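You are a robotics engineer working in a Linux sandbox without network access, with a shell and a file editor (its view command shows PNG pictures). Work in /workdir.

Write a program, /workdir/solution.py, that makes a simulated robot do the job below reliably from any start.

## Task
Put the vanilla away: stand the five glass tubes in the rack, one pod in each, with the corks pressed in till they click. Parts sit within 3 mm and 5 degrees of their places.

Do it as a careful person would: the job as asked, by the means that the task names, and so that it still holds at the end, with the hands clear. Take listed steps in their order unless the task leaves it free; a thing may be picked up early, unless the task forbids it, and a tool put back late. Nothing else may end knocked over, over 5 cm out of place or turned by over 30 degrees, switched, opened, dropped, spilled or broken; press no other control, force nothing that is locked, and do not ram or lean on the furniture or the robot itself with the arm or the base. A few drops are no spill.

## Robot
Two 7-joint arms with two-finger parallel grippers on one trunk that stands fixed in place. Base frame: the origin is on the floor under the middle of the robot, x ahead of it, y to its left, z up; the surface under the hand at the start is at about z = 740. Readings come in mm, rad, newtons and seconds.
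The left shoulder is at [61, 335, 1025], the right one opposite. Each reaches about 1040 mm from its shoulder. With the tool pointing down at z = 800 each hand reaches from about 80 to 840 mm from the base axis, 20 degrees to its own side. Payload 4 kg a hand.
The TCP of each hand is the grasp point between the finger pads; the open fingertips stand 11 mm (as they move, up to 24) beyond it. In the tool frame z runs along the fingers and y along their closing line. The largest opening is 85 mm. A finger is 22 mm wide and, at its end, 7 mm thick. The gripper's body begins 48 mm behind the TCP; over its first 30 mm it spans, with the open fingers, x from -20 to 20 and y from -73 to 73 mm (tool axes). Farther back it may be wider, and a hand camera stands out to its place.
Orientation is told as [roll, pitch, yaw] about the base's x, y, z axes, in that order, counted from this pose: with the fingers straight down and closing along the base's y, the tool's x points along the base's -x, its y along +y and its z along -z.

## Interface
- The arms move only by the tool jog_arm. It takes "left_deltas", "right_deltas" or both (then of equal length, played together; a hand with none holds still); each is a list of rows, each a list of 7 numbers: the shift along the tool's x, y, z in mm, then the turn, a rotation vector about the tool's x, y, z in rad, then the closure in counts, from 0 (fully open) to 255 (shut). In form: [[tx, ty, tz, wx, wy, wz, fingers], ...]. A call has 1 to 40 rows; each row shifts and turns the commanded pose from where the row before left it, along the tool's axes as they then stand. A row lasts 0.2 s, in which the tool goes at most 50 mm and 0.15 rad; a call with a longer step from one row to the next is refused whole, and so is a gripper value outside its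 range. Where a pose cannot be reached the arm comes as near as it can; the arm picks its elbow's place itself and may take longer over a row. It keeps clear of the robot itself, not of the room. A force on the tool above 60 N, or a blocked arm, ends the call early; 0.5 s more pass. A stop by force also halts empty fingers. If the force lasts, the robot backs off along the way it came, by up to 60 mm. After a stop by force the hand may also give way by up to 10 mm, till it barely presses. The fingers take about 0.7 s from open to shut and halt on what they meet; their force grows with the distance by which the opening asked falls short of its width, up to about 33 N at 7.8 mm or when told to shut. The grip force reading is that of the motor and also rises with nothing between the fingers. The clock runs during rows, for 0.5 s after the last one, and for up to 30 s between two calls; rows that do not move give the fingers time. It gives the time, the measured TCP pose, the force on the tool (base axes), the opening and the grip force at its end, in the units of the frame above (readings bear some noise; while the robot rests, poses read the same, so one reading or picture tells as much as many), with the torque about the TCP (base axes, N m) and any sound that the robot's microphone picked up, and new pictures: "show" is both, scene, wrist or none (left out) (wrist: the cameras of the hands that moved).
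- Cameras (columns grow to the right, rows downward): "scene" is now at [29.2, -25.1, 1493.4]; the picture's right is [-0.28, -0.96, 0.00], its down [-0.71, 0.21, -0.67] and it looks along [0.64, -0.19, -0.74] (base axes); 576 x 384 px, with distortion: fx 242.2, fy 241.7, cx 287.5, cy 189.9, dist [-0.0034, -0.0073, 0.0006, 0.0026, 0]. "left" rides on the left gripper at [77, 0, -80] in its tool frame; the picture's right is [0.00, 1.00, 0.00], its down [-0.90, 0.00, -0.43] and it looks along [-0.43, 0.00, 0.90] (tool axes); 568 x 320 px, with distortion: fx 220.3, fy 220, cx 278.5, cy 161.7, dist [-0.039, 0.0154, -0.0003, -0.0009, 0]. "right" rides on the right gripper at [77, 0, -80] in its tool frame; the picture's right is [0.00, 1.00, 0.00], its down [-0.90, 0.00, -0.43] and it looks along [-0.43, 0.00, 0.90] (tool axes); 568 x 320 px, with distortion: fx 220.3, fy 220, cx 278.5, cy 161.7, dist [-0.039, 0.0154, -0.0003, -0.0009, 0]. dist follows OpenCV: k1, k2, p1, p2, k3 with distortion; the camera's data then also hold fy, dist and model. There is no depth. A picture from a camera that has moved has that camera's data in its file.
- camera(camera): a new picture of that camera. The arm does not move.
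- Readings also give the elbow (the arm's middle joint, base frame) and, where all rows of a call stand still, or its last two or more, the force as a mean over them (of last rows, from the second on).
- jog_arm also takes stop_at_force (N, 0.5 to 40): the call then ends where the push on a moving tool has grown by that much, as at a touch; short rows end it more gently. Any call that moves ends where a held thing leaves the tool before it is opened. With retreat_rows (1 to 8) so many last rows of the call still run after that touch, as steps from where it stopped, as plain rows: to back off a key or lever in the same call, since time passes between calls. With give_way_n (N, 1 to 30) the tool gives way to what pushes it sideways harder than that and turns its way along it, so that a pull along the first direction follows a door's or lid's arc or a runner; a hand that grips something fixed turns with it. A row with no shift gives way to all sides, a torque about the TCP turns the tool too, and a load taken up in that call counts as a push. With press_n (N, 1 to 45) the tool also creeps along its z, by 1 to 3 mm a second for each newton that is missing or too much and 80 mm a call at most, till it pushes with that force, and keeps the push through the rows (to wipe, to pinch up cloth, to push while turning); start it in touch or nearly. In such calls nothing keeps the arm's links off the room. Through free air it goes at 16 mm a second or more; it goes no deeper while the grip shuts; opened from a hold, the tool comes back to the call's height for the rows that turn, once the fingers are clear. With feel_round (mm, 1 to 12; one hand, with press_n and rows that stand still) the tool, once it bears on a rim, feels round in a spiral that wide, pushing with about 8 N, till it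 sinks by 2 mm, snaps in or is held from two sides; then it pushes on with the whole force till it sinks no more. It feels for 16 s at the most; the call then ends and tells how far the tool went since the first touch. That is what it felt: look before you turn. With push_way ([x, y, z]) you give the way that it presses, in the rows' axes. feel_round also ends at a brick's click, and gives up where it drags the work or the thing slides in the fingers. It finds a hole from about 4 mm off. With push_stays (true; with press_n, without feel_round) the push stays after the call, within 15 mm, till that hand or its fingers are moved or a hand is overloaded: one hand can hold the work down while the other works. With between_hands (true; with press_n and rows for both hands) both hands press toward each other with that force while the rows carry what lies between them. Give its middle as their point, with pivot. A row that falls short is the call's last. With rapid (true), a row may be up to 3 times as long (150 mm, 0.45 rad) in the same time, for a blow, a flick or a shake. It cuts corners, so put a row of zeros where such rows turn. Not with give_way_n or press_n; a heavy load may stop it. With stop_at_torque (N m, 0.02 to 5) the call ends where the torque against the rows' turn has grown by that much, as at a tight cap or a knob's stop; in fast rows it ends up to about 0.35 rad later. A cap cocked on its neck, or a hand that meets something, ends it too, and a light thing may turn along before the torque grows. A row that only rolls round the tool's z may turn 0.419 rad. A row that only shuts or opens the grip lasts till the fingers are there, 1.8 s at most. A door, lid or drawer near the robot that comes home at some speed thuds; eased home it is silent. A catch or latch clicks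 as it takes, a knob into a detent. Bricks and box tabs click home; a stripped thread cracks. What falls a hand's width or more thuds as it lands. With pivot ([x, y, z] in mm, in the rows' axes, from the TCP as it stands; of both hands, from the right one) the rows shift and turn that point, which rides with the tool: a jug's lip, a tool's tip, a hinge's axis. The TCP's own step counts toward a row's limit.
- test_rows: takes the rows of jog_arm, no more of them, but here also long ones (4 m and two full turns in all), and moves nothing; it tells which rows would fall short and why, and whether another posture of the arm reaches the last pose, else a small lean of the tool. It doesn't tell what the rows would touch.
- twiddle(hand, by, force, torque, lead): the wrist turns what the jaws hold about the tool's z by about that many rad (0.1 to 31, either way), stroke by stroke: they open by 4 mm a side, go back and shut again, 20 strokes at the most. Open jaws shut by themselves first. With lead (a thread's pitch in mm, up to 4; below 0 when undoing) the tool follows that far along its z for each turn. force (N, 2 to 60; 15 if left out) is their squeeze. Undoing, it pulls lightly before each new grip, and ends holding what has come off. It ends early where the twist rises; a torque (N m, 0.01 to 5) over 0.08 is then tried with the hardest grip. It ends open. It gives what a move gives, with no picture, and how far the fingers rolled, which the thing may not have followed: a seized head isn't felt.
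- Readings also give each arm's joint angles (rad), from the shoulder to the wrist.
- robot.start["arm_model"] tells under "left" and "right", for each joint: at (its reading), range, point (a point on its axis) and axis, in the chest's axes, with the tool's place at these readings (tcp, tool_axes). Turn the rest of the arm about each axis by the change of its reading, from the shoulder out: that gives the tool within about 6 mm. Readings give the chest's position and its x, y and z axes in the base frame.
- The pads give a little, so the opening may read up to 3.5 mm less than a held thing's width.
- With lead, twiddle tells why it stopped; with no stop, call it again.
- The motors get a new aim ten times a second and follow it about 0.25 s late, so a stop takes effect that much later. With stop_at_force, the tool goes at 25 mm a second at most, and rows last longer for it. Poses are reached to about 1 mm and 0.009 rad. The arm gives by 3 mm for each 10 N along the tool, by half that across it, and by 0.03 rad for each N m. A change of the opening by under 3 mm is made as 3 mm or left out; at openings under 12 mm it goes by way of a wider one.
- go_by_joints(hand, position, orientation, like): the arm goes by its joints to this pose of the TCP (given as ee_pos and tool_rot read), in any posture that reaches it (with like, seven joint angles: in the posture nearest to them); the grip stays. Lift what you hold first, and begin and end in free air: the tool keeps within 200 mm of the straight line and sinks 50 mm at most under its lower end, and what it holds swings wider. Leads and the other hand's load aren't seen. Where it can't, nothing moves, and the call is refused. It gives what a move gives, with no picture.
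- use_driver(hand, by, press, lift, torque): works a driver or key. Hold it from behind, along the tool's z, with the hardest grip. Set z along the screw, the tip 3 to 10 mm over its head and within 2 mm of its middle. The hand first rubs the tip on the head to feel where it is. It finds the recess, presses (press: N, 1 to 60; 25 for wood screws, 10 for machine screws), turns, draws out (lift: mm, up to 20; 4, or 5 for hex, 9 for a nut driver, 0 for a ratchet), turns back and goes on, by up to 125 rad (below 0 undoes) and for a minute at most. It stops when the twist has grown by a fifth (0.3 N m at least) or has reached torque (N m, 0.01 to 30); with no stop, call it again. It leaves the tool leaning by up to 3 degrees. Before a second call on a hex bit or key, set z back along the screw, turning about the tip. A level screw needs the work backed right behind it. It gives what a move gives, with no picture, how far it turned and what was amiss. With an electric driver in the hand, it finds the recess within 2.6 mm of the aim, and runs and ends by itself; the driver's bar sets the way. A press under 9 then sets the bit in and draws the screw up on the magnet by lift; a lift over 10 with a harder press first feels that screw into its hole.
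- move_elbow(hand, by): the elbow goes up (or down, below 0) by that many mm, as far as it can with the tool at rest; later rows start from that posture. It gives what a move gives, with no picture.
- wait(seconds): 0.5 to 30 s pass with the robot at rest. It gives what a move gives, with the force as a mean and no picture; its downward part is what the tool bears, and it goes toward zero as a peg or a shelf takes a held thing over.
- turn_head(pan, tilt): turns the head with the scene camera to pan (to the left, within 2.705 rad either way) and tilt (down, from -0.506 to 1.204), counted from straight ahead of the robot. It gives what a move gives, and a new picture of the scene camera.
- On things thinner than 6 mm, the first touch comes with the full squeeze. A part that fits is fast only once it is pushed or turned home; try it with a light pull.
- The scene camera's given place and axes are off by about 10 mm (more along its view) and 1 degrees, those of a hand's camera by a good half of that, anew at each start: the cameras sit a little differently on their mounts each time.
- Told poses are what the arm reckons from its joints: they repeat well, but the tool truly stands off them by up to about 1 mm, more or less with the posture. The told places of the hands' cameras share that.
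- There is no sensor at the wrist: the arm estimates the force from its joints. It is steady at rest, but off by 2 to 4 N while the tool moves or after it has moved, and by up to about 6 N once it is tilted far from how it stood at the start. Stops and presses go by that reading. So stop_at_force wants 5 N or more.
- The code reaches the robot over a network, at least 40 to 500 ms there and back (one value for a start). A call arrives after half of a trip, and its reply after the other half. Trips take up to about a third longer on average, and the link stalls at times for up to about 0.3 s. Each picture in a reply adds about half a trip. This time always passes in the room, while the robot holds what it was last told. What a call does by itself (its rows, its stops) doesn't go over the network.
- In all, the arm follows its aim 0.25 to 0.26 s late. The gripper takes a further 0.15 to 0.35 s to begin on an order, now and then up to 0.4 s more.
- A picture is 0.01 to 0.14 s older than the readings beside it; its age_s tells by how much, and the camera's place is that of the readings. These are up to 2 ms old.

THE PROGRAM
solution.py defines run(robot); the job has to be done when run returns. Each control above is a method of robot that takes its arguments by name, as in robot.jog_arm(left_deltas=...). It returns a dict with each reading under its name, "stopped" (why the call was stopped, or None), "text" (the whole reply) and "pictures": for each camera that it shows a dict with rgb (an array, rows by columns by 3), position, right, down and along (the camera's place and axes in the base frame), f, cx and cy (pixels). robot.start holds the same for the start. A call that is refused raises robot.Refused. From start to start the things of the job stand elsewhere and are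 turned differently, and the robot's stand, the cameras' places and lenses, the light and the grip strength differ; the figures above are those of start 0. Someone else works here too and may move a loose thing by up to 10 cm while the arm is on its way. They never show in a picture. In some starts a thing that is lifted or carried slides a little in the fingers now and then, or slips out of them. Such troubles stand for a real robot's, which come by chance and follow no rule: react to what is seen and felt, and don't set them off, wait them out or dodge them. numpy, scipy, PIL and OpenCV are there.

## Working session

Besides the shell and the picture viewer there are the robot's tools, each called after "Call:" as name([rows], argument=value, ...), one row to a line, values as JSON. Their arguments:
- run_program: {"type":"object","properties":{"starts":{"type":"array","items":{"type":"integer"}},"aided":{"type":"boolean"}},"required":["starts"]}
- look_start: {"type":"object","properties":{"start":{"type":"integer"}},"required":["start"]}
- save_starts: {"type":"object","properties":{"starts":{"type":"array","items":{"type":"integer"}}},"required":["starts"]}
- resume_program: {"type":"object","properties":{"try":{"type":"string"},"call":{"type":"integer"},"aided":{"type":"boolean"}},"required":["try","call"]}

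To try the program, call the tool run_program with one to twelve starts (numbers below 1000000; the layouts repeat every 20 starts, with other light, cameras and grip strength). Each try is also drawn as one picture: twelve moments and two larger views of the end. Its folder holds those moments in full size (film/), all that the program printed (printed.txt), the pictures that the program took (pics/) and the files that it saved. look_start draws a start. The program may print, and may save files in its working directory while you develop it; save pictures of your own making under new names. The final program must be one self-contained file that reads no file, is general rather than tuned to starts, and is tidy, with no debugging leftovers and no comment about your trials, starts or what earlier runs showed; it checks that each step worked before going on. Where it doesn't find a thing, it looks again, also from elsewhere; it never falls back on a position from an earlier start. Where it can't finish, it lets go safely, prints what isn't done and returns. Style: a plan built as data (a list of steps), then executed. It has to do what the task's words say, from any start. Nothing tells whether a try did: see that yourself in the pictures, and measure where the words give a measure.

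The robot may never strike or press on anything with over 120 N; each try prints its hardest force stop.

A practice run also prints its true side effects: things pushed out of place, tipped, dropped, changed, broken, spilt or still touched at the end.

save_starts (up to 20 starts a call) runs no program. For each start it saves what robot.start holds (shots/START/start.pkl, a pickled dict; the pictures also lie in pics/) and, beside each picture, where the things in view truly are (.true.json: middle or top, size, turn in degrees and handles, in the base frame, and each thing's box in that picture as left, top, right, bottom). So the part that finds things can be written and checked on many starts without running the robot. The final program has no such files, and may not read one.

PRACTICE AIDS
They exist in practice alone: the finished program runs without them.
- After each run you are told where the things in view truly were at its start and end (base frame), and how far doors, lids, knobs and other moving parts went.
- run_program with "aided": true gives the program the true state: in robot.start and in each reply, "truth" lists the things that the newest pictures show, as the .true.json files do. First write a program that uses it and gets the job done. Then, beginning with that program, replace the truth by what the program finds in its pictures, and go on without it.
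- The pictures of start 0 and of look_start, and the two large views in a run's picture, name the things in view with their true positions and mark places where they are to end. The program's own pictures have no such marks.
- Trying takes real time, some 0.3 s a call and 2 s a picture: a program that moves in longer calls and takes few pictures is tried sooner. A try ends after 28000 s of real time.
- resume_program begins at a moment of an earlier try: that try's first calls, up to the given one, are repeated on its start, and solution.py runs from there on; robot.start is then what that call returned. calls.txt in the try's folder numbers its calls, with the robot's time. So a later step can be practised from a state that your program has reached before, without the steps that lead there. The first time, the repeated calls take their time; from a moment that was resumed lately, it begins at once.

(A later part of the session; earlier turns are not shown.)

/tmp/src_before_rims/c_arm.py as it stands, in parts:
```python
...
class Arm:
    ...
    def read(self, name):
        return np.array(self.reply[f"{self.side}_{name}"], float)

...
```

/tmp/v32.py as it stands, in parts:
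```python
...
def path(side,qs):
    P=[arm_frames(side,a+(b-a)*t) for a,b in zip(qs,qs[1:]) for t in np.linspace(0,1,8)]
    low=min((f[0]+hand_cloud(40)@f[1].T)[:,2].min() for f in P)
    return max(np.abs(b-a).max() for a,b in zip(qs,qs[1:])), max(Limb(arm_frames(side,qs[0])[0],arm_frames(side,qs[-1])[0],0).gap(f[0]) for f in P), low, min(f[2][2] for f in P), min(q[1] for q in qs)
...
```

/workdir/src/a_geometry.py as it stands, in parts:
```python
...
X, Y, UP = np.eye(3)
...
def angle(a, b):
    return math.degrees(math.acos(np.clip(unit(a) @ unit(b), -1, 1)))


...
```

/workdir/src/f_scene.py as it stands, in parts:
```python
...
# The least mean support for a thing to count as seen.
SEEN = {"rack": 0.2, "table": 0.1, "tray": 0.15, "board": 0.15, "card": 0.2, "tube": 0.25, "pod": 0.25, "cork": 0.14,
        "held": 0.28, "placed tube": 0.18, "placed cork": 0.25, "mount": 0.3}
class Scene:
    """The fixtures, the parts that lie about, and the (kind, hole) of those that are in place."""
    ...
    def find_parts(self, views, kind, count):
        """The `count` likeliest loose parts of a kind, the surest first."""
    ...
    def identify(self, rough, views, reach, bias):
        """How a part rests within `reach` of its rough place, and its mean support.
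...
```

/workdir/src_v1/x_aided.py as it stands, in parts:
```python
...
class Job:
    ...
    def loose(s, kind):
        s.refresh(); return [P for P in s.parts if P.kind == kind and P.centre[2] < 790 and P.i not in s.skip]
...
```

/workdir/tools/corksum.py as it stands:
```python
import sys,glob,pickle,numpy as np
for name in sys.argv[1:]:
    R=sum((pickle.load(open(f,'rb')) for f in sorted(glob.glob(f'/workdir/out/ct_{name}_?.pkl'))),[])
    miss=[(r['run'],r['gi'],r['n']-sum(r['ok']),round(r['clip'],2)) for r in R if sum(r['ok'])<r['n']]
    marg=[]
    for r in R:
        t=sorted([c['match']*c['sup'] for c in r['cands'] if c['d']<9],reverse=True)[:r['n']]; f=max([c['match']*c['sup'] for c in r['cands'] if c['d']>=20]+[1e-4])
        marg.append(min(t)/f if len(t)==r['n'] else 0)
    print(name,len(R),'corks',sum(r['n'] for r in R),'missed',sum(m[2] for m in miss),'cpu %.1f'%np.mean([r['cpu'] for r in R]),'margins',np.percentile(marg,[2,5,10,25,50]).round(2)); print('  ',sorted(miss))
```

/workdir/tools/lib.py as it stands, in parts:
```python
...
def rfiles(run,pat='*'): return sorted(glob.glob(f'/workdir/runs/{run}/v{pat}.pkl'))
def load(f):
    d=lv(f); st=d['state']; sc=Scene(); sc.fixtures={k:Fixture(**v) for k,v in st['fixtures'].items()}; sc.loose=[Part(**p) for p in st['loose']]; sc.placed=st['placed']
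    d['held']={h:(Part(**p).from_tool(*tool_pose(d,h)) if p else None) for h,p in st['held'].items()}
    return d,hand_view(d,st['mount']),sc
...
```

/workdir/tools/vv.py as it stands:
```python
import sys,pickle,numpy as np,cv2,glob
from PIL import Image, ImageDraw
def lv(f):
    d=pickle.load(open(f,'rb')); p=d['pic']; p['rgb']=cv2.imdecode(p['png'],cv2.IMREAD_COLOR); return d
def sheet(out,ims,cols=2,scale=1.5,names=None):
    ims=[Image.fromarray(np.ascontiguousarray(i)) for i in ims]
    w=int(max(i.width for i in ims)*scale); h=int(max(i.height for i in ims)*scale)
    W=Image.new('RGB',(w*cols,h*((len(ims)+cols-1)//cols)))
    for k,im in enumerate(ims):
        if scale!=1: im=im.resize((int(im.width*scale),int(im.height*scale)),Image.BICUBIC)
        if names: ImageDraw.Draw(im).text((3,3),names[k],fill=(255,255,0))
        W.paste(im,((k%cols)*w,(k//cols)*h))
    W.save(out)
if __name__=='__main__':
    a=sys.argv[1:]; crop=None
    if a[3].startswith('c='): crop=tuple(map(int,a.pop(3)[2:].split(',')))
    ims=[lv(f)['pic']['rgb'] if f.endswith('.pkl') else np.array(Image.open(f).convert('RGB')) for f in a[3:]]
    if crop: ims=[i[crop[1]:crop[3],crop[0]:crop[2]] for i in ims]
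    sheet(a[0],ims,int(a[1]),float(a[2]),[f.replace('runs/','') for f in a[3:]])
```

```bash
cd /workdir && python tools/corksum.py v4 rim; cat > /tmp/u4.py <<'E'
exec(open('/workdir/tools/lib.py').read())
L={n:load(rfiles('035_start35',f'{n:04d}_*')[0]) for n in (693,696,699,702,705,767,821,824)}
sc=L[696][2]; part=sc.loose[0]
for pair in ((693,),(693,696),(693,699),(693,702),(693,705)):
    f,s=sc.identify(part,[L[n][1] for n in pair],9,5/len(pair)); print(pair,f.centre,round(angle(f.axis,UP)),round(s,2))
for n in (767,821):
    sc=L[n][2]; f,s=sc.identify(sc.loose[0],[L[n][1]],9,5); print(n,f.centre,round(s,2))
# the surveys after the cork had been moved
fs=rfiles('035_start35'); num=lambda f:int(os.path.basename(f)[1:5])
for a,b in ((639,692),(713,766),(776,820),(835,890)):
    G=[load(f) for f in fs if a<=num(f)<=b and '_survey_' in f]; sc=G[-1][2]; sc.doubts=[]
    _id=Scene.identify; rec=[]
    def ident(self,*a):
        r=_id(self,*a); rec.append((r[0].centre[:2].round().tolist(),round(r[1],2))); return r
    Scene.identify=ident; print(sc.find_parts([g[1] for g in G],'cork',1)[0].centre,rec); Scene.identify=_id
E
python /tmp/u4.py
```

```text
v4 105 corks 450 missed 2 cpu 3.1 margins [0.54 0.83 1.13 2.25 3.13]
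   [('025_start12', 44, 1, np.float64(0.0)), ('025_start9', 20, 1, np.float64(0.0))]
rim 105 corks 450 missed 3 cpu 3.7 margins [0.63 1.34 2.33 4.54 7.12]
   [('011_start39', 0, 1, np.float64(0.02)), ('025_start12', 44, 1, np.float64(0.0)), ('025_start9', 20, 1, np.float64(0.0))]
(693,) [ 424.18 -215.67  753.48] 0 0.24
(693, 696) [ 424.11 -215.4   753.31] 0 0.22
(693, 699) [ 424.2  -215.73  753.52] 0 0.21
(693, 702) [ 424.04 -215.34  753.33] 0 0.22
(693, 705) [ 424.11 -215.62  753.51] 0 0.2
767 [ 669.86 -262.71  753.2 ] 0.07
821 [701.57 268.07 763.27] 0.05
[ 424.7  -215.44  753.33] [([425.0, -215.0], 0.2), ([669.0, -252.0], 0.08), ([412.0, -665.0], 0.03), ([608.0, -254.0], 0.07), ([410.0, 488.0], -0.0), ([615.0, 267.0], 0.04)]
[ 425.28 -217.05  754.21] [([425.0, -217.0], 0.21), ([415.0, 486.0], 0.03), ([661.0, -252.0], 0.21), ([612.0, 267.0], 0.03), ([629.0, -254.0], 0.03), ([413.0, -655.0], 0.02)]
[ 424.65 -215.4   753.43] [([425.0, -215.0], 0.16), ([417.0, 498.0], 0.03), ([704.0, 273.0], 0.03), ([619.0, -251.0], 0.05), ([413.0, -666.0], -0.01), ([664.0, -251.0], 0.07)]
[ 424.86 -215.53  753.24] [([425.0, -216.0], 0.16), ([673.0, -247.0], 0.02), ([413.0, -653.0], 0.03), ([647.0, -251.0], 0.05), ([416.0, 505.0], 0.03), ([614.0, 268.0], 0.05)]
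```

```bash
cd /workdir && python - <<'E'
import pickle,glob,numpy as np
np.set_printoptions(suppress=True,precision=1)
for name in ('v4','rim'):
    R=sum((pickle.load(open(f,'rb')) for f in sorted(glob.glob(f'/workdir/out/ct_{name}_?.pkl'))),[])
    for r in R:
        if r['run']=='011_start39':
            print(name)
            for c in r['cands']: print('  ',round(c['match'],3),round(c['sup'],2),c['c'],round(c['tilt']),round(c['d'],1),c['tt'])
    T=[c for r in R for c in r['cands'] if c['d']<12]
    print(name,'true supports',np.percentile([c['sup'] for c in T],[0,1,2,5,10,50]).round(2).tolist(),'pos err>5:',sum(c['d']>5 for c in T),'tilt wrong',sum(abs(c['tilt']-c['tt'])>30 for c in T),len(T))
    F=[c for r in R for c in r['cands'] if c['d']>20]
    print(name,'false supports',np.percentile([c['sup'] for c in F],[50,90,95,99,100]).round(2).tolist(),len(F))
E
```

```text
v4
   0.393 0.41 [643.  -43.4 753.6] 0 1.1 0
   0.357 0.25 [ 537.1 -546.1  753.9] 0 1.1 0
   0.331 0.31 [ 432.5 -244.5  754. ] 0 0.7 0
   0.296 0.28 [ 666.3 -158.8  753.7] 0 1.3 0
   0.23 0.03 [367.4 502.9 753.5] 0 611.9 0
   0.147 0.12 [ 689.7 -252.7  753.8] 180 2.4 69
   0.147 0.08 [ 367.3 -617.9  753.4] 90 183.3 0
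   0.146 0.1 [ 530.2 -248.2  753.8] 90 98.3 0
   0.121 0.02 [ 410.3 -668.8  753.2] 180 175.7 0
   0.115 0.04 [650.4 219.5 763.3] 0 263.7 0
v4 true supports [0.1, 0.13, 0.15, 0.21, 0.23, 0.29] pos err>5: 5 tilt wrong 16 448
v4 false supports [0.1, 0.15, 0.17, 0.21, 0.27] 523
rim
   0.393 0.41 [643.  -43.4 753.6] 0 1.1 0
   0.357 0.25 [ 537.1 -546.1  753.9] 0 1.1 0
   0.331 0.29 [ 432.5 -244.5  753.9] 0 0.7 0
   0.296 0.28 [ 666.3 -158.8  753.7] 0 1.3 0
   0.23 0.05 [371.6 503.8 753.5] 0 610.9 0
   0.147 0.1 [ 688.3 -244.3  753.3] 180 6.7 69
   0.147 0.01 [ 366.  -616.4  753.5] 90 184.0 0
   0.146 0.11 [ 530.  -246.1  753. ] 90 98.0 0
   0.121 0.01 [ 413.8 -654.   753.3] 180 163.1 0
   0.115 0.04 [650.7 220.6 763.1] 0 264.7 0
rim true supports [0.07, 0.1, 0.13, 0.16, 0.22, 0.29] pos err>5: 9 tilt wrong 16 448
rim false supports [0.03, 0.08, 0.09, 0.13, 0.17] 523
```

```bash
cd /workdir && grep -h "FIT check cork" runs/0{22,27,34,35}_start*/log.txt | awk '{print $4}' | sort -n | head -40 | tr '\n' ' '; echo; grep -h "FIT look_again cork" runs/0{22,27,34,35}_start*/log.txt | sort -k4 -n | head -24 | cut -c1-130
```

```text
-0.02 -0.00 0.01 0.01 0.02 0.03 0.04 0.15 0.17 0.17 0.17 0.17 0.18 0.18 0.18 0.18 0.18 0.18 0.18 0.18 0.19 0.19 0.19 0.19 0.19 0.19 0.19 0.19 0.20 0.20 0.20 0.20 0.20 0.20 0.20 0.20 0.20 0.20 0.20 0.20 
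FIT look_again cork 0.04 [357.6 627.7 753.6] tilt 180 err [-193.4  578.7 -165.9] 180.0deg foot [-193.4  578.7 -138.9] (tilt 0)
FIT look_again cork 0.09 [ 704.4 -150.   753.4] tilt 0 err [ 178.4 -106.  -166.1] 0.0deg foot [ 178.4 -106.  -166.1] (tilt 0)
FIT look_again cork 0.11 [ 701.7 -140.5  753.3] tilt 90 err [ 175.7  -96.5 -166.2] 90.0deg foot [ 189.2  -96.5 -152.7] (tilt 0)
FIT look_again cork 0.12 [ 415.3 -278.7  753.5] tilt 90 err [ 29.3 -49.7  -0. ] 90.0deg foot [ 42.8 -49.4  13.5] (tilt 0)
FIT look_again cork 0.13 [ 357.6 -663.1  753.3] tilt 90 err [-330.4 -412.1    0.3] 151.1deg foot [-321.8 -436.4    5.1] (tilt 69)
FIT look_again cork 0.13 [ 659.3 -253.9  753.1] tilt 67 err [  24.3  -56.9 -166.4] 67.0deg foot [  23.1  -69.3 -158.2] (tilt 0)
FIT look_again cork 0.15 [ 692.7 -187.9  753.5] tilt 0 err [-1.3 -0.9  0. ] 0.0deg foot [-1.3 -0.9  0. ] (tilt 0)
FIT look_again cork 0.16 [ 412.1 -287.6  753.2] tilt 67 err [ 26.1 -58.6  -0.3] 67.0deg foot [ 19.1 -48.3   7.9] (tilt 0)
FIT look_again cork 0.16 [ 440.4 -475.6  753.5] tilt 0 err [ 1.4 -0.6  0. ] 0.0deg foot [ 1.4 -0.6  0. ] (tilt 0)
FIT look_again cork 0.17 [ 459.9 -155.8  753.4] tilt 0 err [35.9 59.2 -0.1] 0.0deg foot [35.9 59.2 -0.1] (tilt 0)
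FIT look_again cork 0.17 [416.3  36.  753.5] tilt 0 err [-0.7 -1.   0. ] 0.0deg foot [-0.7 -1.   0. ] (tilt 0)
FIT look_again cork 0.17 [455.3  67.3 753.5] tilt 0 err [-0.7 -0.7 -0. ] 0.0deg foot [-0.7 -0.7 -0. ] (tilt 0)
FIT look_again cork 0.17 [649.2 -88.2 753.5] tilt 0 err [0.2 0.8 0. ] 0.0deg foot [0.2 0.8 0. ] (tilt 0)
FIT look_again cork 0.18 [ 463.  -413.4  753.5] tilt 0 err [-0.  -0.4  0. ] 0.0deg foot [-0.  -0.4  0. ] (tilt 0)
FIT look_again cork 0.18 [ 477.7 -427.6  753.4] tilt 0 err [ 0.7  0.4 -0.1] 0.0deg foot [ 0.7  0.4 -0.1] (tilt 0)
FIT look_again cork 0.18 [ 601.6 -468.   753.5] tilt 0 err [ 0.6 -1.  -0. ] 0.0deg foot [ 0.6 -1.  -0. ] (tilt 0)
FIT look_again cork 0.18 [ 611.1 -484.9  753.4] tilt 0 err [ 1.1  0.1 -0.1] 0.0deg foot [ 1.1  0.1 -0.1] (tilt 0)
FIT look_again cork 0.18 [449.4  13.5 753.5] tilt 0 err [-0.6 -0.5  0. ] 0.0deg foot [-0.6 -0.5  0. ] (tilt 0)
FIT look_again cork 0.18 [449.6  13.8 753.5] tilt 0 err [-0.4 -0.2  0. ] 0.0deg foot [-0.4 -0.2  0. ] (tilt 0)
FIT look_again cork 0.18 [697.2 259.2 762.9] tilt 67 err [  74.2  312.2 -156.6] 67.0deg foot [  61.8  311.7 -148.4] (tilt 0)
FIT look_again cork 0.19 [ 366.  -437.   753.6] tilt 0 err [-0.  -1.   0.1] 0.0deg foot [-0.  -1.   0.1] (tilt 0)
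FIT look_again cork 0.19 [ 432.9 -208.5  753.5] tilt 0 err [-0.1  0.5 -0. ] 0.0deg foot [-0.1  0.5 -0. ] (tilt 0)
FIT look_again cork 0.19 [ 453.8 -385.4  753.4] tilt 0 err [-0.2 -0.4 -0.1] 0.0deg foot [-0.2 -0.4 -0.1] (tilt 0)
FIT look_again cork 0.19 [ 635.3 -408.9  753.5] tilt 0 err [0.3 1.1 0. ] 0.0deg foot [0.3 1.1 0. ] (tilt 0)
```

```bash
cd /workdir && sed -i 's/"pod": 0.25, "cork": 0.14,/"pod": 0.25, "cork": 0.12,/' src/f_scene.py && ./build.sh && cp solution.py out/solution_037.py && cp -r src src_037 && awk 'length>120' solution.py | wc -l; diff -r src src_036; timeout 300 python tools/dry.py 19 | tail -3
```

```text
1621 /workdir/solution.py
0
diff -r src/a_geometry.py src_036/a_geometry.py
10d9
< from copy import copy
diff -r src/d_view.py src_036/d_view.py
95,102d94
<     def without(self, edges):
<         """A copy in which the picture does not count along these edges."""
<         view = copy(self)
<         view.free = self.free.copy()
<         pieces = self.project(edges[:, :1] + edges[:, 1:] * [[-3], [3]])
<         cv2.polylines(view.free, np.round(pieces).astype(np.int32), False, 0, 4)
<         return view
< 
109,111c101,102
<             if solid.gap(self.eye) > 0:  # the camera's own housing hides nothing
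<                 clear = solid.gap(rays).min(-1) > -0.2
<                 seen[seen], rays = clear, rays[clear]
---
>             clear = solid.gap(rays).min(-1) > -0.2
>             seen[seen], rays = clear, rays[clear]
diff -r src/e_find.py src_036/e_find.py
167,171c167,169
<     directions, matches = doubled(view.trace(edges)[1]), []
<     for batch in np.array_split(shifts, 60):  # all at once would take too much memory
<         pixels = view.project(edges[:, 0] - (batch @ view.axes.T)[:, None])
<         matches.append((lookup(field, pixels) * directions).sum((1, 2)))
<     return np.r_[shifts[np.hstack(matches).argmax()], 0, 0, 0]
---
>     pixels = view.project(edges[:, 0] - (shifts @ view.axes.T)[:, None])
>     match = (lookup(field, pixels) * doubled(view.trace(edges)[1])).sum((1, 2))
>     return np.r_[shifts[match.argmax()], 0, 0, 0]
diff -r src/f_scene.py src_036/f_scene.py
14c14
< SEEN = {"rack": 0.2, "table": 0.1, "tray": 0.15, "board": 0.15, "card": 0.2, "tube": 0.25, "pod": 0.25, "cork": 0.12,
---
> SEEN = {"rack": 0.2, "table": 0.1, "tray": 0.15, "board": 0.15, "card": 0.2, "tube": 0.25, "pod": 0.25, "cork": 0.14,
116,117d115
<             rims = np.vstack([self.fixtures[name].edges(UP) for name in ("table", *TRAYS)])
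<             views = [view.without(rims[rims[:, 0, 2] > TABLE - 1]) for view in views]  # they outshine its outline
All five tubes are filled and corked.
19 sim 657 cpu 41 joints 40 [-4,0,0.9] tl t90 sw45 q6=-1.6 [-4,0,0.8] tl t90 sw45 q6=-1.7 [-4,0,0.8] tl t90 sw45 q6=-1.8 [-4,0,0.8] tl t90 sw45 q6=-1.9 [-4,8,0.9] tl t90 sw55 q6=-1.6 [0,0,1.0] pr t90 sw45 q6=-1.4 [0,0,1.1] pr t90 sw45 q6=-1.3 [0,0,1.1] pr t90 sw45 q6=-1.2 [0,0,1.1] pr t90 sw45 q6=-1.0 [0,0,1.1] pr t90 sw45 q6=-0.8 [30,12,1.0] cr t12 sw45 q6=1.1 [-65,14,1.6] cr t69 sw90 q6=1.1 [0,12,0.7] cr t12 sw45 q6=1.0 [90,12,1.1] cr t12 sw45 q6=1.0 [-60,12,0.8] cr t12 sw45 q6=1.3
```

Call:
run_program(starts=[136,137,138,139,140,141,142,143,144,145,146,147])

```text
start 136: the program ran to its end; ended at 1130 s after 654 calls; force stops 0; side effects: none; picture: runs/037_start136/film.png
truly, at the start (base frame, mm): tube rack middle [657.0, 58.0, 784.0], turned -98.0 degrees; glass tube middle [663.0, 477.0, 766.0], turned -84.0 degrees; whole vanilla pod middle [721.0, -147.0, 764.0], turned -92.0 degrees; glass tube middle [668.0, 421.0, 766.0], turned -84.0 degrees; whole vanilla pod middle [719.0, -195.0, 764.0], turned -92.0 degrees; glass tube middle [674.0, 366.0, 766.0], turned -84.0 degrees; whole vanilla pod middle [717.0, -243.0, 764.0], turned -92.0 degrees; glass tube middle [679.0, 310.0, 766.0], turned -84.0 degrees; whole vanilla pod middle [715.0, -291.0, 764.0], turned -92.0 degrees; glass tube middle [684.0, 254.0, 766.0], turned -84.0 degrees; whole vanilla pod middle [714.0, -339.0, 764.0], turned -92.0 degrees; cork stopper middle [499.0, 117.0, 753.0], turned -168.0 degrees; cork stopper middle [491.0, -69.0, 753.0], turned 95.0 degrees; cork stopper middle [464.0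, -300.0, 753.0], turned 177.0 degrees; cork stopper middle [607.0, -143.0, 763.0], turned 119.0 degrees; cork stopper middle [625.0, -403.0, 753.0], turned 102.0 degrees
truly, at the end (base frame, mm): tube rack middle [658.0, 58.0, 784.0], turned -98.0 degrees; glass tube middle [665.0, 106.0, 838.0], turned -145.0 degrees; whole vanilla pod middle [654.0, 8.0, 829.0], turned -53.0 degrees; glass tube middle [644.0, -38.0, 838.0], turned -152.0 degrees; whole vanilla pod middle [647.0, -41.0, 829.0], turned -57.0 degrees; glass tube middle [658.0, 58.0, 838.0], turned -143.0 degrees; whole vanilla pod middle [660.0, 55.0, 829.0], turned -53.0 degrees; glass tube middle [671.0, 152.0, 838.0], turned -144.0 degrees; whole vanilla pod middle [667.0, 102.0, 829.0], turned -53.0 degrees; glass tube middle [651.0, 11.0, 838.0], turned -143.0 degrees; whole vanilla pod middle [670.0, 149.0, 829.0], turned -52.0 degrees; cork stopper middle [651.0, 11.0, 920.0], turned 139.0 degrees; cork stopper middle [665.0, 106.0, 920.0], turned 132.0 degrees; cork stopper middle [671.0, 152.0, 920.0], turned -176.0 degrees; cork stopper middle [644.0, -38.0, 920.0], turned 157.0 degrees; cork stopper middle [658.0, 58.0, 920.0], turned 139.0 degrees
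All five tubes are filled and corked.

start 137: the program ran to its end; ended at 1168 s after 703 calls; force stops 0; side effects: none; picture: runs/037_start137/film.png
truly, at the start (base frame, mm): tube rack middle [547.0, -53.0, 784.0], turned -87.0 degrees; glass tube middle [602.0, 379.0, 766.0], turned -95.0 degrees; whole vanilla pod middle [598.0, -250.0, 764.0], turned -90.0 degrees; glass tube middle [597.0, 323.0, 766.0], turned -95.0 degrees; whole vanilla pod middle [598.0, -298.0, 764.0], turned -90.0 degrees; glass tube middle [592.0, 267.0, 766.0], turned -95.0 degrees; whole vanilla pod middle [598.0, -346.0, 764.0], turned -90.0 degrees; glass tube middle [587.0, 211.0, 766.0], turned -95.0 degrees; whole vanilla pod middle [598.0, -394.0, 764.0], turned -90.0 degrees; glass tube middle [581.0, 156.0, 766.0], turned -95.0 degrees; whole vanilla pod middle [598.0, -442.0, 764.0], turned -90.0 degrees; cork stopper middle [498.0, -391.0, 763.0], turned -134.0 degrees; cork stopper middle [438.0, -117.0, 753.0], turned 77.0 degrees; cork stopper middle [738.0, -415.0, 753.0], turned -89.0 degrees; cork stopper middle [474.0, -498.0, 753.0], turned -135.0 degrees; cork stopper middle [366.0, -436.0, 753.0], turned -153.0 degrees
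truly, at the end (base frame, mm): tube rack middle [548.0, -53.0, 784.0], turned -87.0 degrees; glass tube middle [549.0, -101.0, 838.0], turned -131.0 degrees; whole vanilla pod middle [548.0, -9.0, 829.0], turned -46.0 degrees; glass tube middle [553.0, -150.0, 838.0], turned -141.0 degrees; whole vanilla pod middle [544.0, -56.0, 829.0], turned -88.0 degrees; glass tube middle [544.0, 43.0, 838.0], turned -135.0 degrees; whole vanilla pod middle [553.0, -103.0, 829.0], turned -32.0 degrees; glass tube middle [547.0, -53.0, 838.0], turned -134.0 degrees; whole vanilla pod middle [553.0, -154.0, 829.0], turned -53.0 degrees; glass tube middle [545.0, -6.0, 838.0], turned -133.0 degrees; whole vanilla pod middle [547.0, 40.0, 829.0], turned -41.0 degrees; cork stopper middle [553.0, -150.0, 920.0], turned -86.0 degrees; cork stopper middle [545.0, -6.0, 920.0], turned 127.0 degrees; cork stopper middle [549.0, -101.0, 920.0], turned 36.0 degrees; cork stopper middle [547.0, -53.0, 920.0], turned -177.0 degrees; cork stopper middle [544.0, 43.0, 920.0], turned -136.0 degrees
set a cork in tube 2: the cork had to be set down to be taken anew
All five tubes are filled and corked.

start 138: the program ran to its end; ended at 1492 s after 894 calls; force stops 0; side effects: none; picture: runs/037_start138/film.png
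truly, at the start (base frame, mm): tube rack middle [593.0, 66.0, 784.0], turned -90.0 degrees; glass tube middle [673.0, 486.0, 766.0], turned -106.0 degrees; whole vanilla pod middle [648.0, -150.0, 764.0], turned -90.0 degrees; glass tube middle [658.0, 432.0, 766.0], turned -106.0 degrees; whole vanilla pod middle [648.0, -198.0, 764.0], turned -90.0 degrees; glass tube middle [643.0, 378.0, 766.0], turned -106.0 degrees; whole vanilla pod middle [648.0, -246.0, 764.0], turned -90.0 degrees; glass tube middle [628.0, 324.0, 766.0], turned -106.0 degrees; whole vanilla pod middle [648.0, -294.0, 764.0], turned -90.0 degrees; glass tube middle [613.0, 270.0, 766.0], turned -106.0 degrees; whole vanilla pod middle [648.0, -342.0, 764.0], turned -90.0 degrees; cork stopper middle [505.0, 174.0, 753.0], turned -64.0 degrees; cork stopper middle [652.0, -410.0, 753.0], turned 43.0 degrees; cork stopper middle [450.0, -115.0, 753.0], turned -123.0 degrees; cork stopper middle [548.0, -328.0, 763.0], turned 178.0 degrees; cork stopper middle [494.0, -416.0, 753.0], turned 93.0 degrees
truly, at the end (base frame, mm): tube rack middle [593.0, 66.0, 784.0], turned -90.0 degrees; glass tube middle [593.0, 18.0, 838.0], turned -135.0 degrees; whole vanilla pod middle [592.0, 111.0, 829.0], turned -44.0 degrees; glass tube middle [593.0, 67.0, 838.0], turned -135.0 degrees; whole vanilla pod middle [596.0, 63.0, 829.0], turned -45.0 degrees; glass tube middle [593.0, -30.0, 838.0], turned -130.0 degrees; whole vanilla pod middle [592.0, 15.0, 829.0], turned -44.0 degrees; glass tube middle [592.0, 114.0, 838.0], turned -135.0 degrees; whole vanilla pod middle [594.0, -35.0, 829.0], turned -41.0 degrees; glass tube middle [592.0, 162.0, 838.0], turned -144.0 degrees; whole vanilla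 pod middle [591.0, 157.0, 829.0], turned -44.0 degrees; cork stopper middle [593.0, 18.0, 920.0], turned -139.0 degrees; cork stopper middle [592.0, 162.0, 920.0], turned 84.0 degrees; cork stopper middle [592.0, 114.0, 920.0], turned -78.0 degrees; cork stopper middle [593.0, -30.0, 920.0], turned -137.0 degrees; cork stopper middle [593.0, 67.0, 920.0], turned 138.0 degrees
stand a tube in hole 4: the tube is not where it was seen
stand a tube in hole 5: the tube is not where it was seen
stand a tube in hole 5: the tube is not where it was seen
stand a tube in hole 5: the tube is not where it was seen
All five tubes are filled and corked.

start 139: the program ran to its end; ended at 1374 s after 914 calls; force stops 0; side effects: none; picture: runs/037_start139/film.png
truly, at the start (base frame, mm): tube rack middle [553.0, -94.0, 784.0], turned -85.0 degrees; glass tube middle [556.0, 318.0, 766.0], turned -94.0 degrees; whole vanilla pod middle [598.0, -300.0, 764.0], turned -90.0 degrees; glass tube middle [552.0, 262.0, 766.0], turned -94.0 degrees; whole vanilla pod middle [598.0, -348.0, 764.0], turned -90.0 degrees; glass tube middle [548.0, 206.0, 766.0], turned -94.0 degrees; whole vanilla pod middle [598.0, -396.0, 764.0], turned -90.0 degrees; glass tube middle [544.0, 150.0, 766.0], turned -94.0 degrees; whole vanilla pod middle [598.0, -444.0, 764.0], turned -90.0 degrees; glass tube middle [540.0, 94.0, 766.0], turned -94.0 degrees; whole vanilla pod middle [598.0, -492.0, 764.0], turned -90.0 degrees; cork stopper middle [642.0, -44.0, 753.0], turned -14.0 degrees; cork stopper middle [688.0, -251.0, 753.0], turned -150.0 degrees; cork stopper middle [665.0, -159.0, 753.0], turned -33.0 degrees; cork stopper middle [536.0, -546.0, 753.0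], turned 45.0 degrees; cork stopper middle [432.0, -244.0, 753.0], turned -94.0 degrees
truly, at the end (base frame, mm): tube rack middle [553.0, -94.0, 784.0], turned -85.0 degrees; glass tube middle [562.0, -190.0, 838.0], turned -131.0 degrees; whole vanilla pod middle [549.0, -1.0, 829.0], turned -40.0 degrees; glass tube middle [552.0, -94.0, 838.0], turned -131.0 degrees; glass tube middle [557.0, -142.0, 838.0], turned -125.0 degrees; whole vanilla pod middle [556.0, -97.0, 829.0], turned -40.0 degrees; glass tube middle [549.0, -47.0, 838.0], turned -127.0 degrees; whole vanilla pod middle [565.0, -193.0, 829.0], turned -50.0 degrees; glass tube middle [544.0, 2.0, 838.0], turned -129.0 degrees; whole vanilla pod middle [552.0, -50.0, 829.0], turned -40.0 degrees; cork stopper middle [562.0, -190.0, 920.0], turned 20.0 degrees; cork stopper middle [544.0, 2.0, 920.0], turned 148.0 degrees; cork stopper middle [552.0, -94.0, 920.0], turned 16.0 degrees; cork stopper middle [557.0, -142.0, 920.0], turned 5.0 degrees; cork stopper middle [549.0, -47.0, 920.0], turned 26.0 degrees; pod board middle [558.0, -395.0, 751.0], turned -90.0 degrees
set a cork in tube 2: the cork has been moved
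set a cork in tube 4: the cork is not where it was seen
set a cork in tube 4: the cork is not where it was seen
set a cork in tube 5: the cork is not where it was seen
All five tubes are filled and corked.

start 140: the program ran to its end; ended at 1094 s after 644 calls; force stops 0; side effects: none; picture: runs/037_start140/film.png
truly, at the start (base frame, mm): tube rack middle [603.0, -55.0, 784.0], turned -84.0 degrees; glass tube middle [656.0, 382.0, 766.0], turned -97.0 degrees; whole vanilla pod middle [652.0, -252.0, 764.0], turned -91.0 degrees; glass tube middle [649.0, 326.0, 766.0], turned -97.0 degrees; whole vanilla pod middle [651.0, -300.0, 764.0], turned -91.0 degrees; glass tube middle [642.0, 271.0, 766.0], turned -97.0 degrees; whole vanilla pod middle [651.0, -348.0, 764.0], turned -91.0 degrees; glass tube middle [634.0, 215.0, 766.0], turned -97.0 degrees; whole vanilla pod middle [651.0, -396.0, 764.0], turned -91.0 degrees; glass tube middle [627.0, 160.0, 766.0], turned -97.0 degrees; whole vanilla pod middle [650.0, -444.0, 764.0], turned -91.0 degrees; cork stopper middle [472.0, -213.0, 753.0], turned -22.0 degrees; cork stopper middle [427.0, -360.0, 753.0], turned 18.0 degrees; cork stopper middle [653.0, -523.0, 753.0], turned 52.0 degrees; cork stopper middle [482.0, -162.0, 753.0], turned -1.0 degrees; cork stopper middle [448.0, -276.0, 753.0], turned 121.0 degrees
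truly, at the end (base frame, mm): tube rack middle [603.0, -50.0, 784.0], turned -84.0 degrees; glass tube middle [608.0, -98.0, 838.0], turned -130.0 degrees; whole vanilla pod middle [611.0, -102.0, 829.0], turned -39.0 degrees; glass tube middle [603.0, -50.0, 838.0], turned -130.0 degrees; whole vanilla pod middle [602.0, -5.0, 829.0], turned -39.0 degrees; glass tube middle [593.0, 45.0, 838.0], turned -138.0 degrees; whole vanilla pod middle [597.0, 42.0, 829.0], turned -40.0 degrees; glass tube middle [599.0, -3.0, 838.0], turned -129.0 degrees; whole vanilla pod middle [606.0, -54.0, 829.0], turned -39.0 degrees; glass tube middle [614.0, -146.0, 838.0], turned -137.0 degrees; whole vanilla pod middle [613.0, -150.0, 829.0], turned -43.0 degrees; cork stopper middle [614.0, -146.0, 920.0], turned 42.0 degrees; cork stopper middle [593.0, 45.0, 920.0], turned 68.0 degrees; cork stopper middle [603.0, -50.0, 920.0], turned 102.0 degrees; cork stopper middle [608.0, -98.0, 920.0], turned 32.0 degrees; cork stopper middle [599.0, -3.0, 920.0], turned 172.0 degrees
All five tubes are filled and corked.

start 141: the program ran to its end; ended at 1066 s after 643 calls; force stops 0; side effects: none; picture: runs/037_start141/film.png
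truly, at the start (base frame, mm): tube rack middle [567.0, 25.0, 784.0], turned -83.0 degrees; glass tube middle [561.0, 437.0, 766.0], turned -92.0 degrees; whole vanilla pod middle [617.0, -194.0, 764.0], turned -96.0 degrees; glass tube middle [559.0, 381.0, 766.0], turned -92.0 degrees; whole vanilla pod middle [611.0, -242.0, 764.0], turned -96.0 degrees; glass tube middle [557.0, 325.0, 766.0], turned -92.0 degrees; whole vanilla pod middle [606.0, -289.0, 764.0], turned -96.0 degrees; glass tube middle [554.0, 269.0, 766.0], turned -92.0 degrees; whole vanilla pod middle [601.0, -337.0, 764.0], turned -96.0 degrees; glass tube middle [552.0, 213.0, 766.0], turned -92.0 degrees; whole vanilla pod middle [596.0, -385.0, 764.0], turned -96.0 degrees; cork stopper middle [376.0, -254.0, 753.0], turned -56.0 degrees; cork stopper middle [466.0, -57.0, 753.0], turned -5.0 degrees; cork stopper middle [558.0, -481.0, 753.0], turned 4.0 degrees; cork stopper middle [610.0, -485.0, 753.0], turned 25.0 degrees; cork stopper middle [439.0, -475.0, 753.0], turned -161.0 degrees
truly, at the end (base frame, mm): tube rack middle [567.0, 25.0, 784.0], turned -83.0 degrees; glass tube middle [561.0, 73.0, 838.0], turned -130.0 degrees; whole vanilla pod middle [564.0, 70.0, 829.0], turned -38.0 degrees; glass tube middle [579.0, -70.0, 838.0], turned -135.0 degrees; whole vanilla pod middle [573.0, -27.0, 829.0], turned -37.0 degrees; glass tube middle [567.0, 26.0, 838.0], turned -128.0 degrees; whole vanilla pod middle [579.0, -74.0, 829.0], turned -38.0 degrees; glass tube middle [555.0, 121.0, 838.0], turned -138.0 degrees; whole vanilla pod middle [571.0, 26.0, 829.0], turned -38.0 degrees; glass tube middle [572.0, -23.0, 838.0], turned -119.0 degrees; whole vanilla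 pod middle [554.0, 116.0, 829.0], turned -38.0 degrees; cork stopper middle [567.0, 26.0, 920.0], turned 22.0 degrees; cork stopper middle [555.0, 121.0, 920.0], turned 47.0 degrees; cork stopper middle [579.0, -70.0, 920.0], turned 66.0 degrees; cork stopper middle [561.0, 73.0, 920.0], turned 84.0 degrees; cork stopper middle [572.0, -23.0, 920.0], turned -109.0 degrees
All five tubes are filled and corked.

start 142: the program ran to its end; ended at 889 s after 637 calls; force stops 0; side effects: none; picture: runs/037_start142/film.png
truly, at the start (base frame, mm): tube rack middle [623.0, 47.0, 784.0], turned -99.0 degrees; glass tube middle [638.0, 472.0, 766.0], turned -91.0 degrees; whole vanilla pod middle [663.0, -163.0, 764.0], turned -90.0 degrees; glass tube middle [636.0, 416.0, 766.0], turned -91.0 degrees; whole vanilla pod middle [663.0, -211.0, 764.0], turned -90.0 degrees; glass tube middle [635.0, 360.0, 766.0], turned -91.0 degrees; whole vanilla pod middle [663.0, -259.0, 764.0], turned -90.0 degrees; glass tube middle [634.0, 304.0, 766.0], turned -91.0 degrees; whole vanilla pod middle [663.0, -307.0, 764.0], turned -90.0 degrees; glass tube middle [633.0, 248.0, 766.0], turned -91.0 degrees; whole vanilla pod middle [663.0, -355.0, 764.0], turned -90.0 degrees; cork stopper middle [447.0, -80.0, 753.0], turned 31.0 degrees; cork stopper middle [736.0, -31.0, 753.0], turned -101.0 degrees; cork stopper middle [522.0, -179.0, 763.0], turned 44.0 degrees; cork stopper middle [477.0, -428.0, 753.0], turned 106.0 degrees; cork stopper middle [494.0, -380.0, 763.0], turned 166.0 degrees
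truly, at the end (base frame, mm): tube rack middle [623.0, 47.0, 784.0], turned -99.0 degrees; glass tube middle [623.0, 47.0, 838.0], turned -144.0 degrees; whole vanilla pod middle [639.0, 138.0, 829.0], turned -55.0 degrees; glass tube middle [615.0, -1.0, 838.0], turned -144.0 degrees; whole vanilla pod middle [618.0, -4.0, 829.0], turned -54.0 degrees; glass tube middle [608.0, -49.0, 838.0], turned -149.0 degrees; whole vanilla pod middle [607.0, -51.0, 829.0], turned -58.0 degrees; glass tube middle [632.0, 95.0, 838.0], turned -149.0 degrees; whole vanilla pod middle [622.0, 43.0, 829.0], turned -54.0 degrees; glass tube middle [639.0, 141.0, 838.0], turned -146.0 degrees; whole vanilla pod middle [630.0, 91.0, 829.0], turned -54.0 degrees; cork stopper middle [632.0, 95.0, 920.0], turned 67.0 degrees; cork stopper middle [639.0, 141.0, 920.0], turned -156.0 degrees; cork stopper middle [608.0, -49.0, 920.0], turned 79.0 degrees; cork stopper middle [623.0, 47.0, 920.0], turned 141.0 degrees; cork stopper middle [615.0, -1.0, 920.0], turned -158.0 degrees
All five tubes are filled and corked.

start 143: the program ran to its end; ended at 1194 s after 713 calls; force stops 0; side effects: none; picture: runs/037_start143/film.png
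truly, at the start (base frame, mm): tube rack middle [594.0, -46.0, 784.0], turned -94.0 degrees; glass tube middle [597.0, 377.0, 766.0], turned -84.0 degrees; whole vanilla pod middle [675.0, -240.0, 764.0], turned -87.0 degrees; glass tube middle [603.0, 321.0, 766.0], turned -84.0 degrees; whole vanilla pod middle [678.0, -288.0, 764.0], turned -87.0 degrees; glass tube middle [609.0, 265.0, 766.0], turned -84.0 degrees; whole vanilla pod middle [680.0, -336.0, 764.0], turned -87.0 degrees; glass tube middle [615.0, 210.0, 766.0], turned -84.0 degrees; whole vanilla pod middle [683.0, -384.0, 764.0], turned -87.0 degrees; glass tube middle [621.0, 154.0, 766.0], turned -84.0 degrees; whole vanilla pod middle [686.0, -432.0, 764.0], turned -87.0 degrees; cork stopper middle [499.0, -381.0, 753.0], turned -143.0 degrees; cork stopper middle [483.0, -101.0, 753.0], turned -119.0 degrees; cork stopper middle [640.0, -510.0, 753.0], turned 128.0 degrees; cork stopper middle [720.0, -119.0, 753.0], turned -95.0 degrees; cork stopper middle [433.0, -209.0, 753.0], turned -145.0 degrees
truly, at the end (base frame, mm): tube rack middle [594.0, -46.0, 784.0], turned -94.0 degrees; glass tube middle [598.0, 3.0, 838.0], turned -141.0 degrees; whole vanilla pod middle [604.0, 47.0, 829.0], turned -49.0 degrees; glass tube middle [601.0, 50.0, 838.0], turned -139.0 degrees; whole vanilla pod middle [589.0, -98.0, 829.0], turned -49.0 degrees; glass tube middle [594.0, -45.0, 838.0], turned -141.0 degrees; whole vanilla pod middle [590.0, -145.0, 829.0], turned -51.0 degrees; glass tube middle [587.0, -142.0, 838.0], turned -148.0 degrees; whole vanilla pod middle [597.0, -48.0, 829.0], turned -49.0 degrees; glass tube middle [590.0, -94.0, 838.0], turned -139.0 degrees; whole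 vanilla pod middle [601.0, -1.0, 829.0], turned -49.0 degrees; cork stopper middle [587.0, -142.0, 920.0], turned -107.0 degrees; cork stopper middle [601.0, 50.0, 920.0], turned -79.0 degrees; cork stopper middle [590.0, -94.0, 920.0], turned 168.0 degrees; cork stopper middle [598.0, 3.0, 920.0], turned -56.0 degrees; cork stopper middle [594.0, -45.0, 920.0], turned -106.0 degrees
set a cork in tube 1: the cork has been moved
All five tubes are filled and corked.

start 144: the program ran to its end; ended at 1199 s after 662 calls; force stops 0; side effects: none; picture: runs/037_start144/film.png
truly, at the start (base frame, mm): tube rack middle [612.0, 72.0, 784.0], turned -96.0 degrees; glass tube middle [608.0, 482.0, 766.0], turned -90.0 degrees; whole vanilla pod middle [685.0, -158.0, 764.0], turned -100.0 degrees; glass tube middle [608.0, 426.0, 766.0], turned -90.0 degrees; whole vanilla pod middle [678.0, -206.0, 764.0], turned -100.0 degrees; glass tube middle [608.0, 370.0, 766.0], turned -90.0 degrees; whole vanilla pod middle [670.0, -253.0, 764.0], turned -100.0 degrees; glass tube middle [608.0, 314.0, 766.0], turned -90.0 degrees; whole vanilla pod middle [662.0, -300.0, 764.0], turned -100.0 degrees; glass tube middle [608.0, 258.0, 766.0], turned -90.0 degrees; whole vanilla pod middle [654.0, -348.0, 764.0], turned -100.0 degrees; cork stopper middle [549.0, -300.0, 763.0], turned 115.0 degrees; cork stopper middle [428.0, -399.0, 753.0], turned -173.0 degrees; cork stopper middle [584.0, -389.0, 753.0], turned 153.0 degrees; cork stopper middle [450.0, 14.0, 753.0], turned -85.0 degrees; cork stopper middle [654.0, -104.0, 753.0], turned 4.0 degrees
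truly, at the end (base frame, mm): tube rack middle [612.0, 72.0, 784.0], turned -96.0 degrees; glass tube middle [622.0, 167.0, 838.0], turned -141.0 degrees; whole vanilla pod middle [601.0, -26.0, 829.0], turned -50.0 degrees; glass tube middle [612.0, 72.0, 838.0], turned -141.0 degrees; whole vanilla pod middle [615.0, 69.0, 829.0], turned -51.0 degrees; glass tube middle [607.0, 25.0, 838.0], turned -141.0 degrees; whole vanilla pod middle [619.0, 117.0, 829.0], turned -51.0 degrees; glass tube middle [617.0, 120.0, 838.0], turned -141.0 degrees; whole vanilla pod middle [610.0, 21.0, 829.0], turned -53.0 degrees; glass tube middle [602.0, -24.0, 838.0], turned -130.0 degrees; whole vanilla pod middle [625.0, 164.0, 829.0], turned -51.0 degrees; cork stopper middle [602.0, -24.0, 920.0], turned 155.0 degrees; cork stopper middle [617.0, 120.0, 920.0], turned -133.0 degrees; cork stopper middle [607.0, 25.0, 920.0], turned -78.0 degrees; cork stopper middle [612.0, 72.0, 920.0], turned -135.0 degrees; cork stopper middle [622.0, 167.0, 920.0], turned -63.0 degrees
All five tubes are filled and corked.

start 145: the program ran to its end; ended at 907 s after 635 calls; force stops 0; side effects: none; picture: runs/037_start145/film.png
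truly, at the start (base frame, mm): tube rack middle [648.0, 60.0, 784.0], turned -90.0 degrees; glass tube middle [664.0, 481.0, 766.0], turned -79.0 degrees; whole vanilla pod middle [698.0, -150.0, 764.0], turned -90.0 degrees; glass tube middle [675.0, 426.0, 766.0], turned -79.0 degrees; whole vanilla pod middle [698.0, -198.0, 764.0], turned -90.0 degrees; glass tube middle [685.0, 371.0, 766.0], turned -79.0 degrees; whole vanilla pod middle [698.0, -246.0, 764.0], turned -90.0 degrees; glass tube middle [695.0, 316.0, 766.0], turned -79.0 degrees; whole vanilla pod middle [698.0, -294.0, 764.0], turned -90.0 degrees; glass tube middle [706.0, 261.0, 766.0], turned -79.0 degrees; whole vanilla pod middle [698.0, -342.0, 764.0], turned -90.0 degrees; cork stopper middle [587.0, -413.0, 753.0], turned -96.0 degrees; cork stopper middle [635.0, -410.0, 753.0], turned -124.0 degrees; cork stopper middle [549.0, -294.0, 763.0], turned 78.0 degrees; cork stopper middle [720.0, -104.0, 753.0], turned -73.0 degrees; cork stopper middle [758.0, -410.0, 753.0], turned -45.0 degrees
truly, at the end (base frame, mm): tube rack middle [648.0, 60.0, 784.0], turned -90.0 degrees; glass tube middle [648.0, 157.0, 838.0], turned -137.0 degrees; whole vanilla pod middle [651.0, -39.0, 829.0], turned -46.0 degrees; glass tube middle [648.0, 61.0, 838.0], turned -134.0 degrees; whole vanilla pod middle [650.0, 105.0, 829.0], turned -44.0 degrees; glass tube middle [648.0, 13.0, 838.0], turned -135.0 degrees; whole vanilla pod middle [648.0, 8.0, 829.0], turned -45.0 degrees; glass tube middle [648.0, 109.0, 838.0], turned -137.0 degrees; whole vanilla pod middle [652.0, 57.0, 829.0], turned -44.0 degrees; glass tube middle [648.0, -36.0, 838.0], turned -138.0 degrees; whole vanilla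 pod middle [649.0, 153.0, 829.0], turned -45.0 degrees; cork stopper middle [648.0, 61.0, 920.0], turned -51.0 degrees; cork stopper middle [648.0, 109.0, 920.0], turned -79.0 degrees; cork stopper middle [648.0, -36.0, 920.0], turned 123.0 degrees; cork stopper middle [648.0, 13.0, 920.0], turned -118.0 degrees; cork stopper middle [648.0, 157.0, 920.0], turned 0.0 degrees
All five tubes are filled and corked.

start 146: the program ran to its end; ended at 897 s after 647 calls; force stops 0; side effects: none; picture: runs/037_start146/film.png
truly, at the start (base frame, mm): tube rack middle [622.0, -42.0, 784.0], turned -101.0 degrees; glass tube middle [590.0, 377.0, 766.0], turned -82.0 degrees; whole vanilla pod middle [642.0, -240.0, 764.0], turned -92.0 degrees; glass tube middle [598.0, 322.0, 766.0], turned -82.0 degrees; whole vanilla pod middle [640.0, -288.0, 764.0], turned -92.0 degrees; glass tube middle [605.0, 266.0, 766.0], turned -82.0 degrees; whole vanilla pod middle [639.0, -336.0, 764.0], turned -92.0 degrees; glass tube middle [613.0, 211.0, 766.0], turned -82.0 degrees; whole vanilla pod middle [637.0, -384.0, 764.0], turned -92.0 degrees; glass tube middle [620.0, 155.0, 766.0], turned -82.0 degrees; whole vanilla pod middle [636.0, -432.0, 764.0], turned -92.0 degrees; cork stopper middle [517.0, 50.0, 753.0], turned -54.0 degrees; cork stopper middle [493.0, -223.0, 763.0], turned -78.0 degrees; cork stopper middle [457.0, -374.0, 753.0], turned -6.0 degrees; cork stopper middle [525.0, -506.0, 753.0], turned -128.0 degrees; cork stopper middle [702.0, -513.0, 753.0], turned 36.0 degrees
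truly, at the end (base frame, mm): tube rack middle [622.0, -42.0, 784.0], turned -101.0 degrees; glass tube middle [641.0, 53.0, 838.0], turned -147.0 degrees; whole vanilla pod middle [632.0, 2.0, 829.0], turned -56.0 degrees; glass tube middle [603.0, -136.0, 838.0], turned -148.0 degrees; whole vanilla pod middle [643.0, 49.0, 829.0], turned -56.0 degrees; glass tube middle [622.0, -42.0, 838.0], turned -145.0 degrees; whole vanilla pod middle [625.0, -46.0, 829.0], turned -56.0 degrees; glass tube middle [632.0, 5.0, 838.0], turned -146.0 degrees; whole vanilla pod middle [606.0, -140.0, 829.0], turned -56.0 degrees; glass tube middle [613.0, -89.0, 838.0], turned -147.0 degrees; whole vanilla pod middle [616.0, -93.0, 829.0], turned -56.0 degrees; cork stopper middle [641.0, 53.0, 920.0], turned -111.0 degrees; cork stopper middle [603.0, -136.0, 920.0], turned -45.0 degrees; cork stopper middle [613.0, -89.0, 920.0], turned 27.0 degrees; cork stopper middle [632.0, 5.0, 920.0], turned -93.0 degrees; cork stopper middle [622.0, -42.0, 920.0], turned 69.0 degrees
All five tubes are filled and corked.

start 147: the program ran to its end; ended at 1044 s after 735 calls; force stops 0; side effects: none; picture: runs/037_start147/film.png
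truly, at the start (base frame, mm): tube rack middle [550.0, 49.0, 784.0], turned -104.0 degrees; glass tube middle [571.0, 473.0, 766.0], turned -94.0 degrees; whole vanilla pod middle [598.0, -150.0, 764.0], turned -90.0 degrees; glass tube middle [567.0, 417.0, 766.0], turned -94.0 degrees; whole vanilla pod middle [598.0, -198.0, 764.0], turned -90.0 degrees; glass tube middle [563.0, 361.0, 766.0], turned -94.0 degrees; whole vanilla pod middle [598.0, -246.0, 764.0], turned -90.0 degrees; glass tube middle [558.0, 305.0, 766.0], turned -94.0 degrees; whole vanilla pod middle [598.0, -294.0, 764.0], turned -90.0 degrees; glass tube middle [554.0, 250.0, 766.0], turned -94.0 degrees; whole vanilla pod middle [598.0, -342.0, 764.0], turned -90.0 degrees; cork stopper middle [433.0, -87.0, 753.0], turned -6.0 degrees; cork stopper middle [463.0, -413.0, 753.0], turned 157.0 degrees; cork stopper middle [417.0, 37.0, 753.0], turned -123.0 degrees; cork stopper middle [539.0, -409.0, 753.0], turned -27.0 degrees; cork stopper middle [386.0, -229.0, 753.0], turned 14.0 degrees
truly, at the end (base frame, mm): tube rack middle [551.0, 48.0, 784.0], turned -104.0 degrees; glass tube middle [574.0, 142.0, 838.0], turned -149.0 degrees; whole vanilla pod middle [576.0, 138.0, 829.0], turned -62.0 degrees; glass tube middle [526.0, -45.0, 838.0], turned -151.0 degrees; whole vanilla pod middle [527.0, -49.0, 829.0], turned -85.0 degrees; glass tube middle [539.0, 2.0, 838.0], turned -150.0 degrees; whole vanilla pod middle [543.0, 0.0, 829.0], turned -42.0 degrees; glass tube middle [551.0, 48.0, 838.0], turned -150.0 degrees; whole vanilla pod middle [553.0, 45.0, 829.0], turned -60.0 degrees; glass tube middle [563.0, 95.0, 838.0], turned -150.0 degrees; whole vanilla pod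 middle [565.0, 91.0, 829.0], turned -60.0 degrees; cork stopper middle [526.0, -45.0, 920.0], turned -35.0 degrees; cork stopper middle [563.0, 95.0, 920.0], turned -173.0 degrees; cork stopper middle [539.0, 2.0, 920.0], turned 177.0 degrees; cork stopper middle [551.0, 48.0, 920.0], turned 3.0 degrees; cork stopper middle [574.0, 142.0, 920.0], turned 37.0 degrees
set a cork in tube 5: the cork has been moved
All five tubes are filled and corked.
```

```bash
cd /workdir; ls runs/037_start139/film; ls runs/037_start139/pics | grep png | tr '\n' ' '
```

```text
00_0s.png
01_36s.png
02_89s.png
03_133s.png
04_219s.png
05_341s.png
06_471s.png
07_722s.png
08_854s.png
09_997s.png
10_1231s.png
11_1374s.png
000_left.png 000_right.png 000_scene.png 013_left.png 021_left.png 025_left.png 028_left.png 032_left.png 039_left.png 058_right.png 067_right.png 071_right.png 074_right.png 077_right.png 085_right.png 090_left.png 095_left.png 099_left.png 112_left.png 123_right.png 127_right.png 131_right.png 136_left.png 139_left.png 144_left.png 161_right.png 163_left.png 171_right.png 175_left.png 178_left.png 184_left.png 196_right.png 198_left.png 209_right.png 213_left.png 216_left.png 222_left.png 233_right.png 235_left.png 243_right.png 247_left.png 252_left.png 257_left.png 269_right.png 271_left.png 278_right.png 281_left.png 285_left.png 291_left.png 303_right.png 305_left.png 312_right.png 321_right.png 324_right.png 329_right.png 350_left.png 352_right.png 359_left.png 363_right.png 366_right.png 372_right.png 384_left.png 386_right.png 394_left.png 398_right.png 401_right.png 406_right.png 419_left.png 421_right.png 429_left.png 433_right.png 437_right.png 445_right.png 457_left.png 459_right.png 468_left.png 472_right.png 475_right.png 481_right.png 493_left.png 495_right.png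 503_left.png 507_right.png 518_right.png 524_right.png 530_right.png 550_right.png 553_right.png 559_right.png 567_right.png 571_left.png 579_left.png 582_left.png 585_left.png 588_left.png 594_left.png 602_right.png 610_right.png 613_right.png 616_right.png 619_right.png 625_right.png 629_right.png 632_right.png 638_right.png 644_right.png 663_right.png 668_right.png 675_right.png 681_right.png 701_right.png 705_right.png 708_left.png 716_left.png 719_left.png 722_left.png 725_left.png 728_left.png 731_right.png 737_right.png 741_right.png 744_right.png 748_right.png 751_right.png 757_right.png 760_right.png 763_left.png 766_left.png 769_left.png 772_left.png 775_left.png 779_left.png 787_right.png 790_right.png 794_right.png 797_right.png 800_right.png 803_right.png 818_right.png 821_right.png 827_right.png 833_right.png 856_right.png 860_left.png 863_left.png 869_left.png 872_left.png 875_left.png 878_left.png 884_left.png 894_right.png 901_right.png 905_right.png 908_right.png 911_right.png 917_right.png 920_right.png 924_right.png 929_right.png 950_left.png 952_right.png 
```

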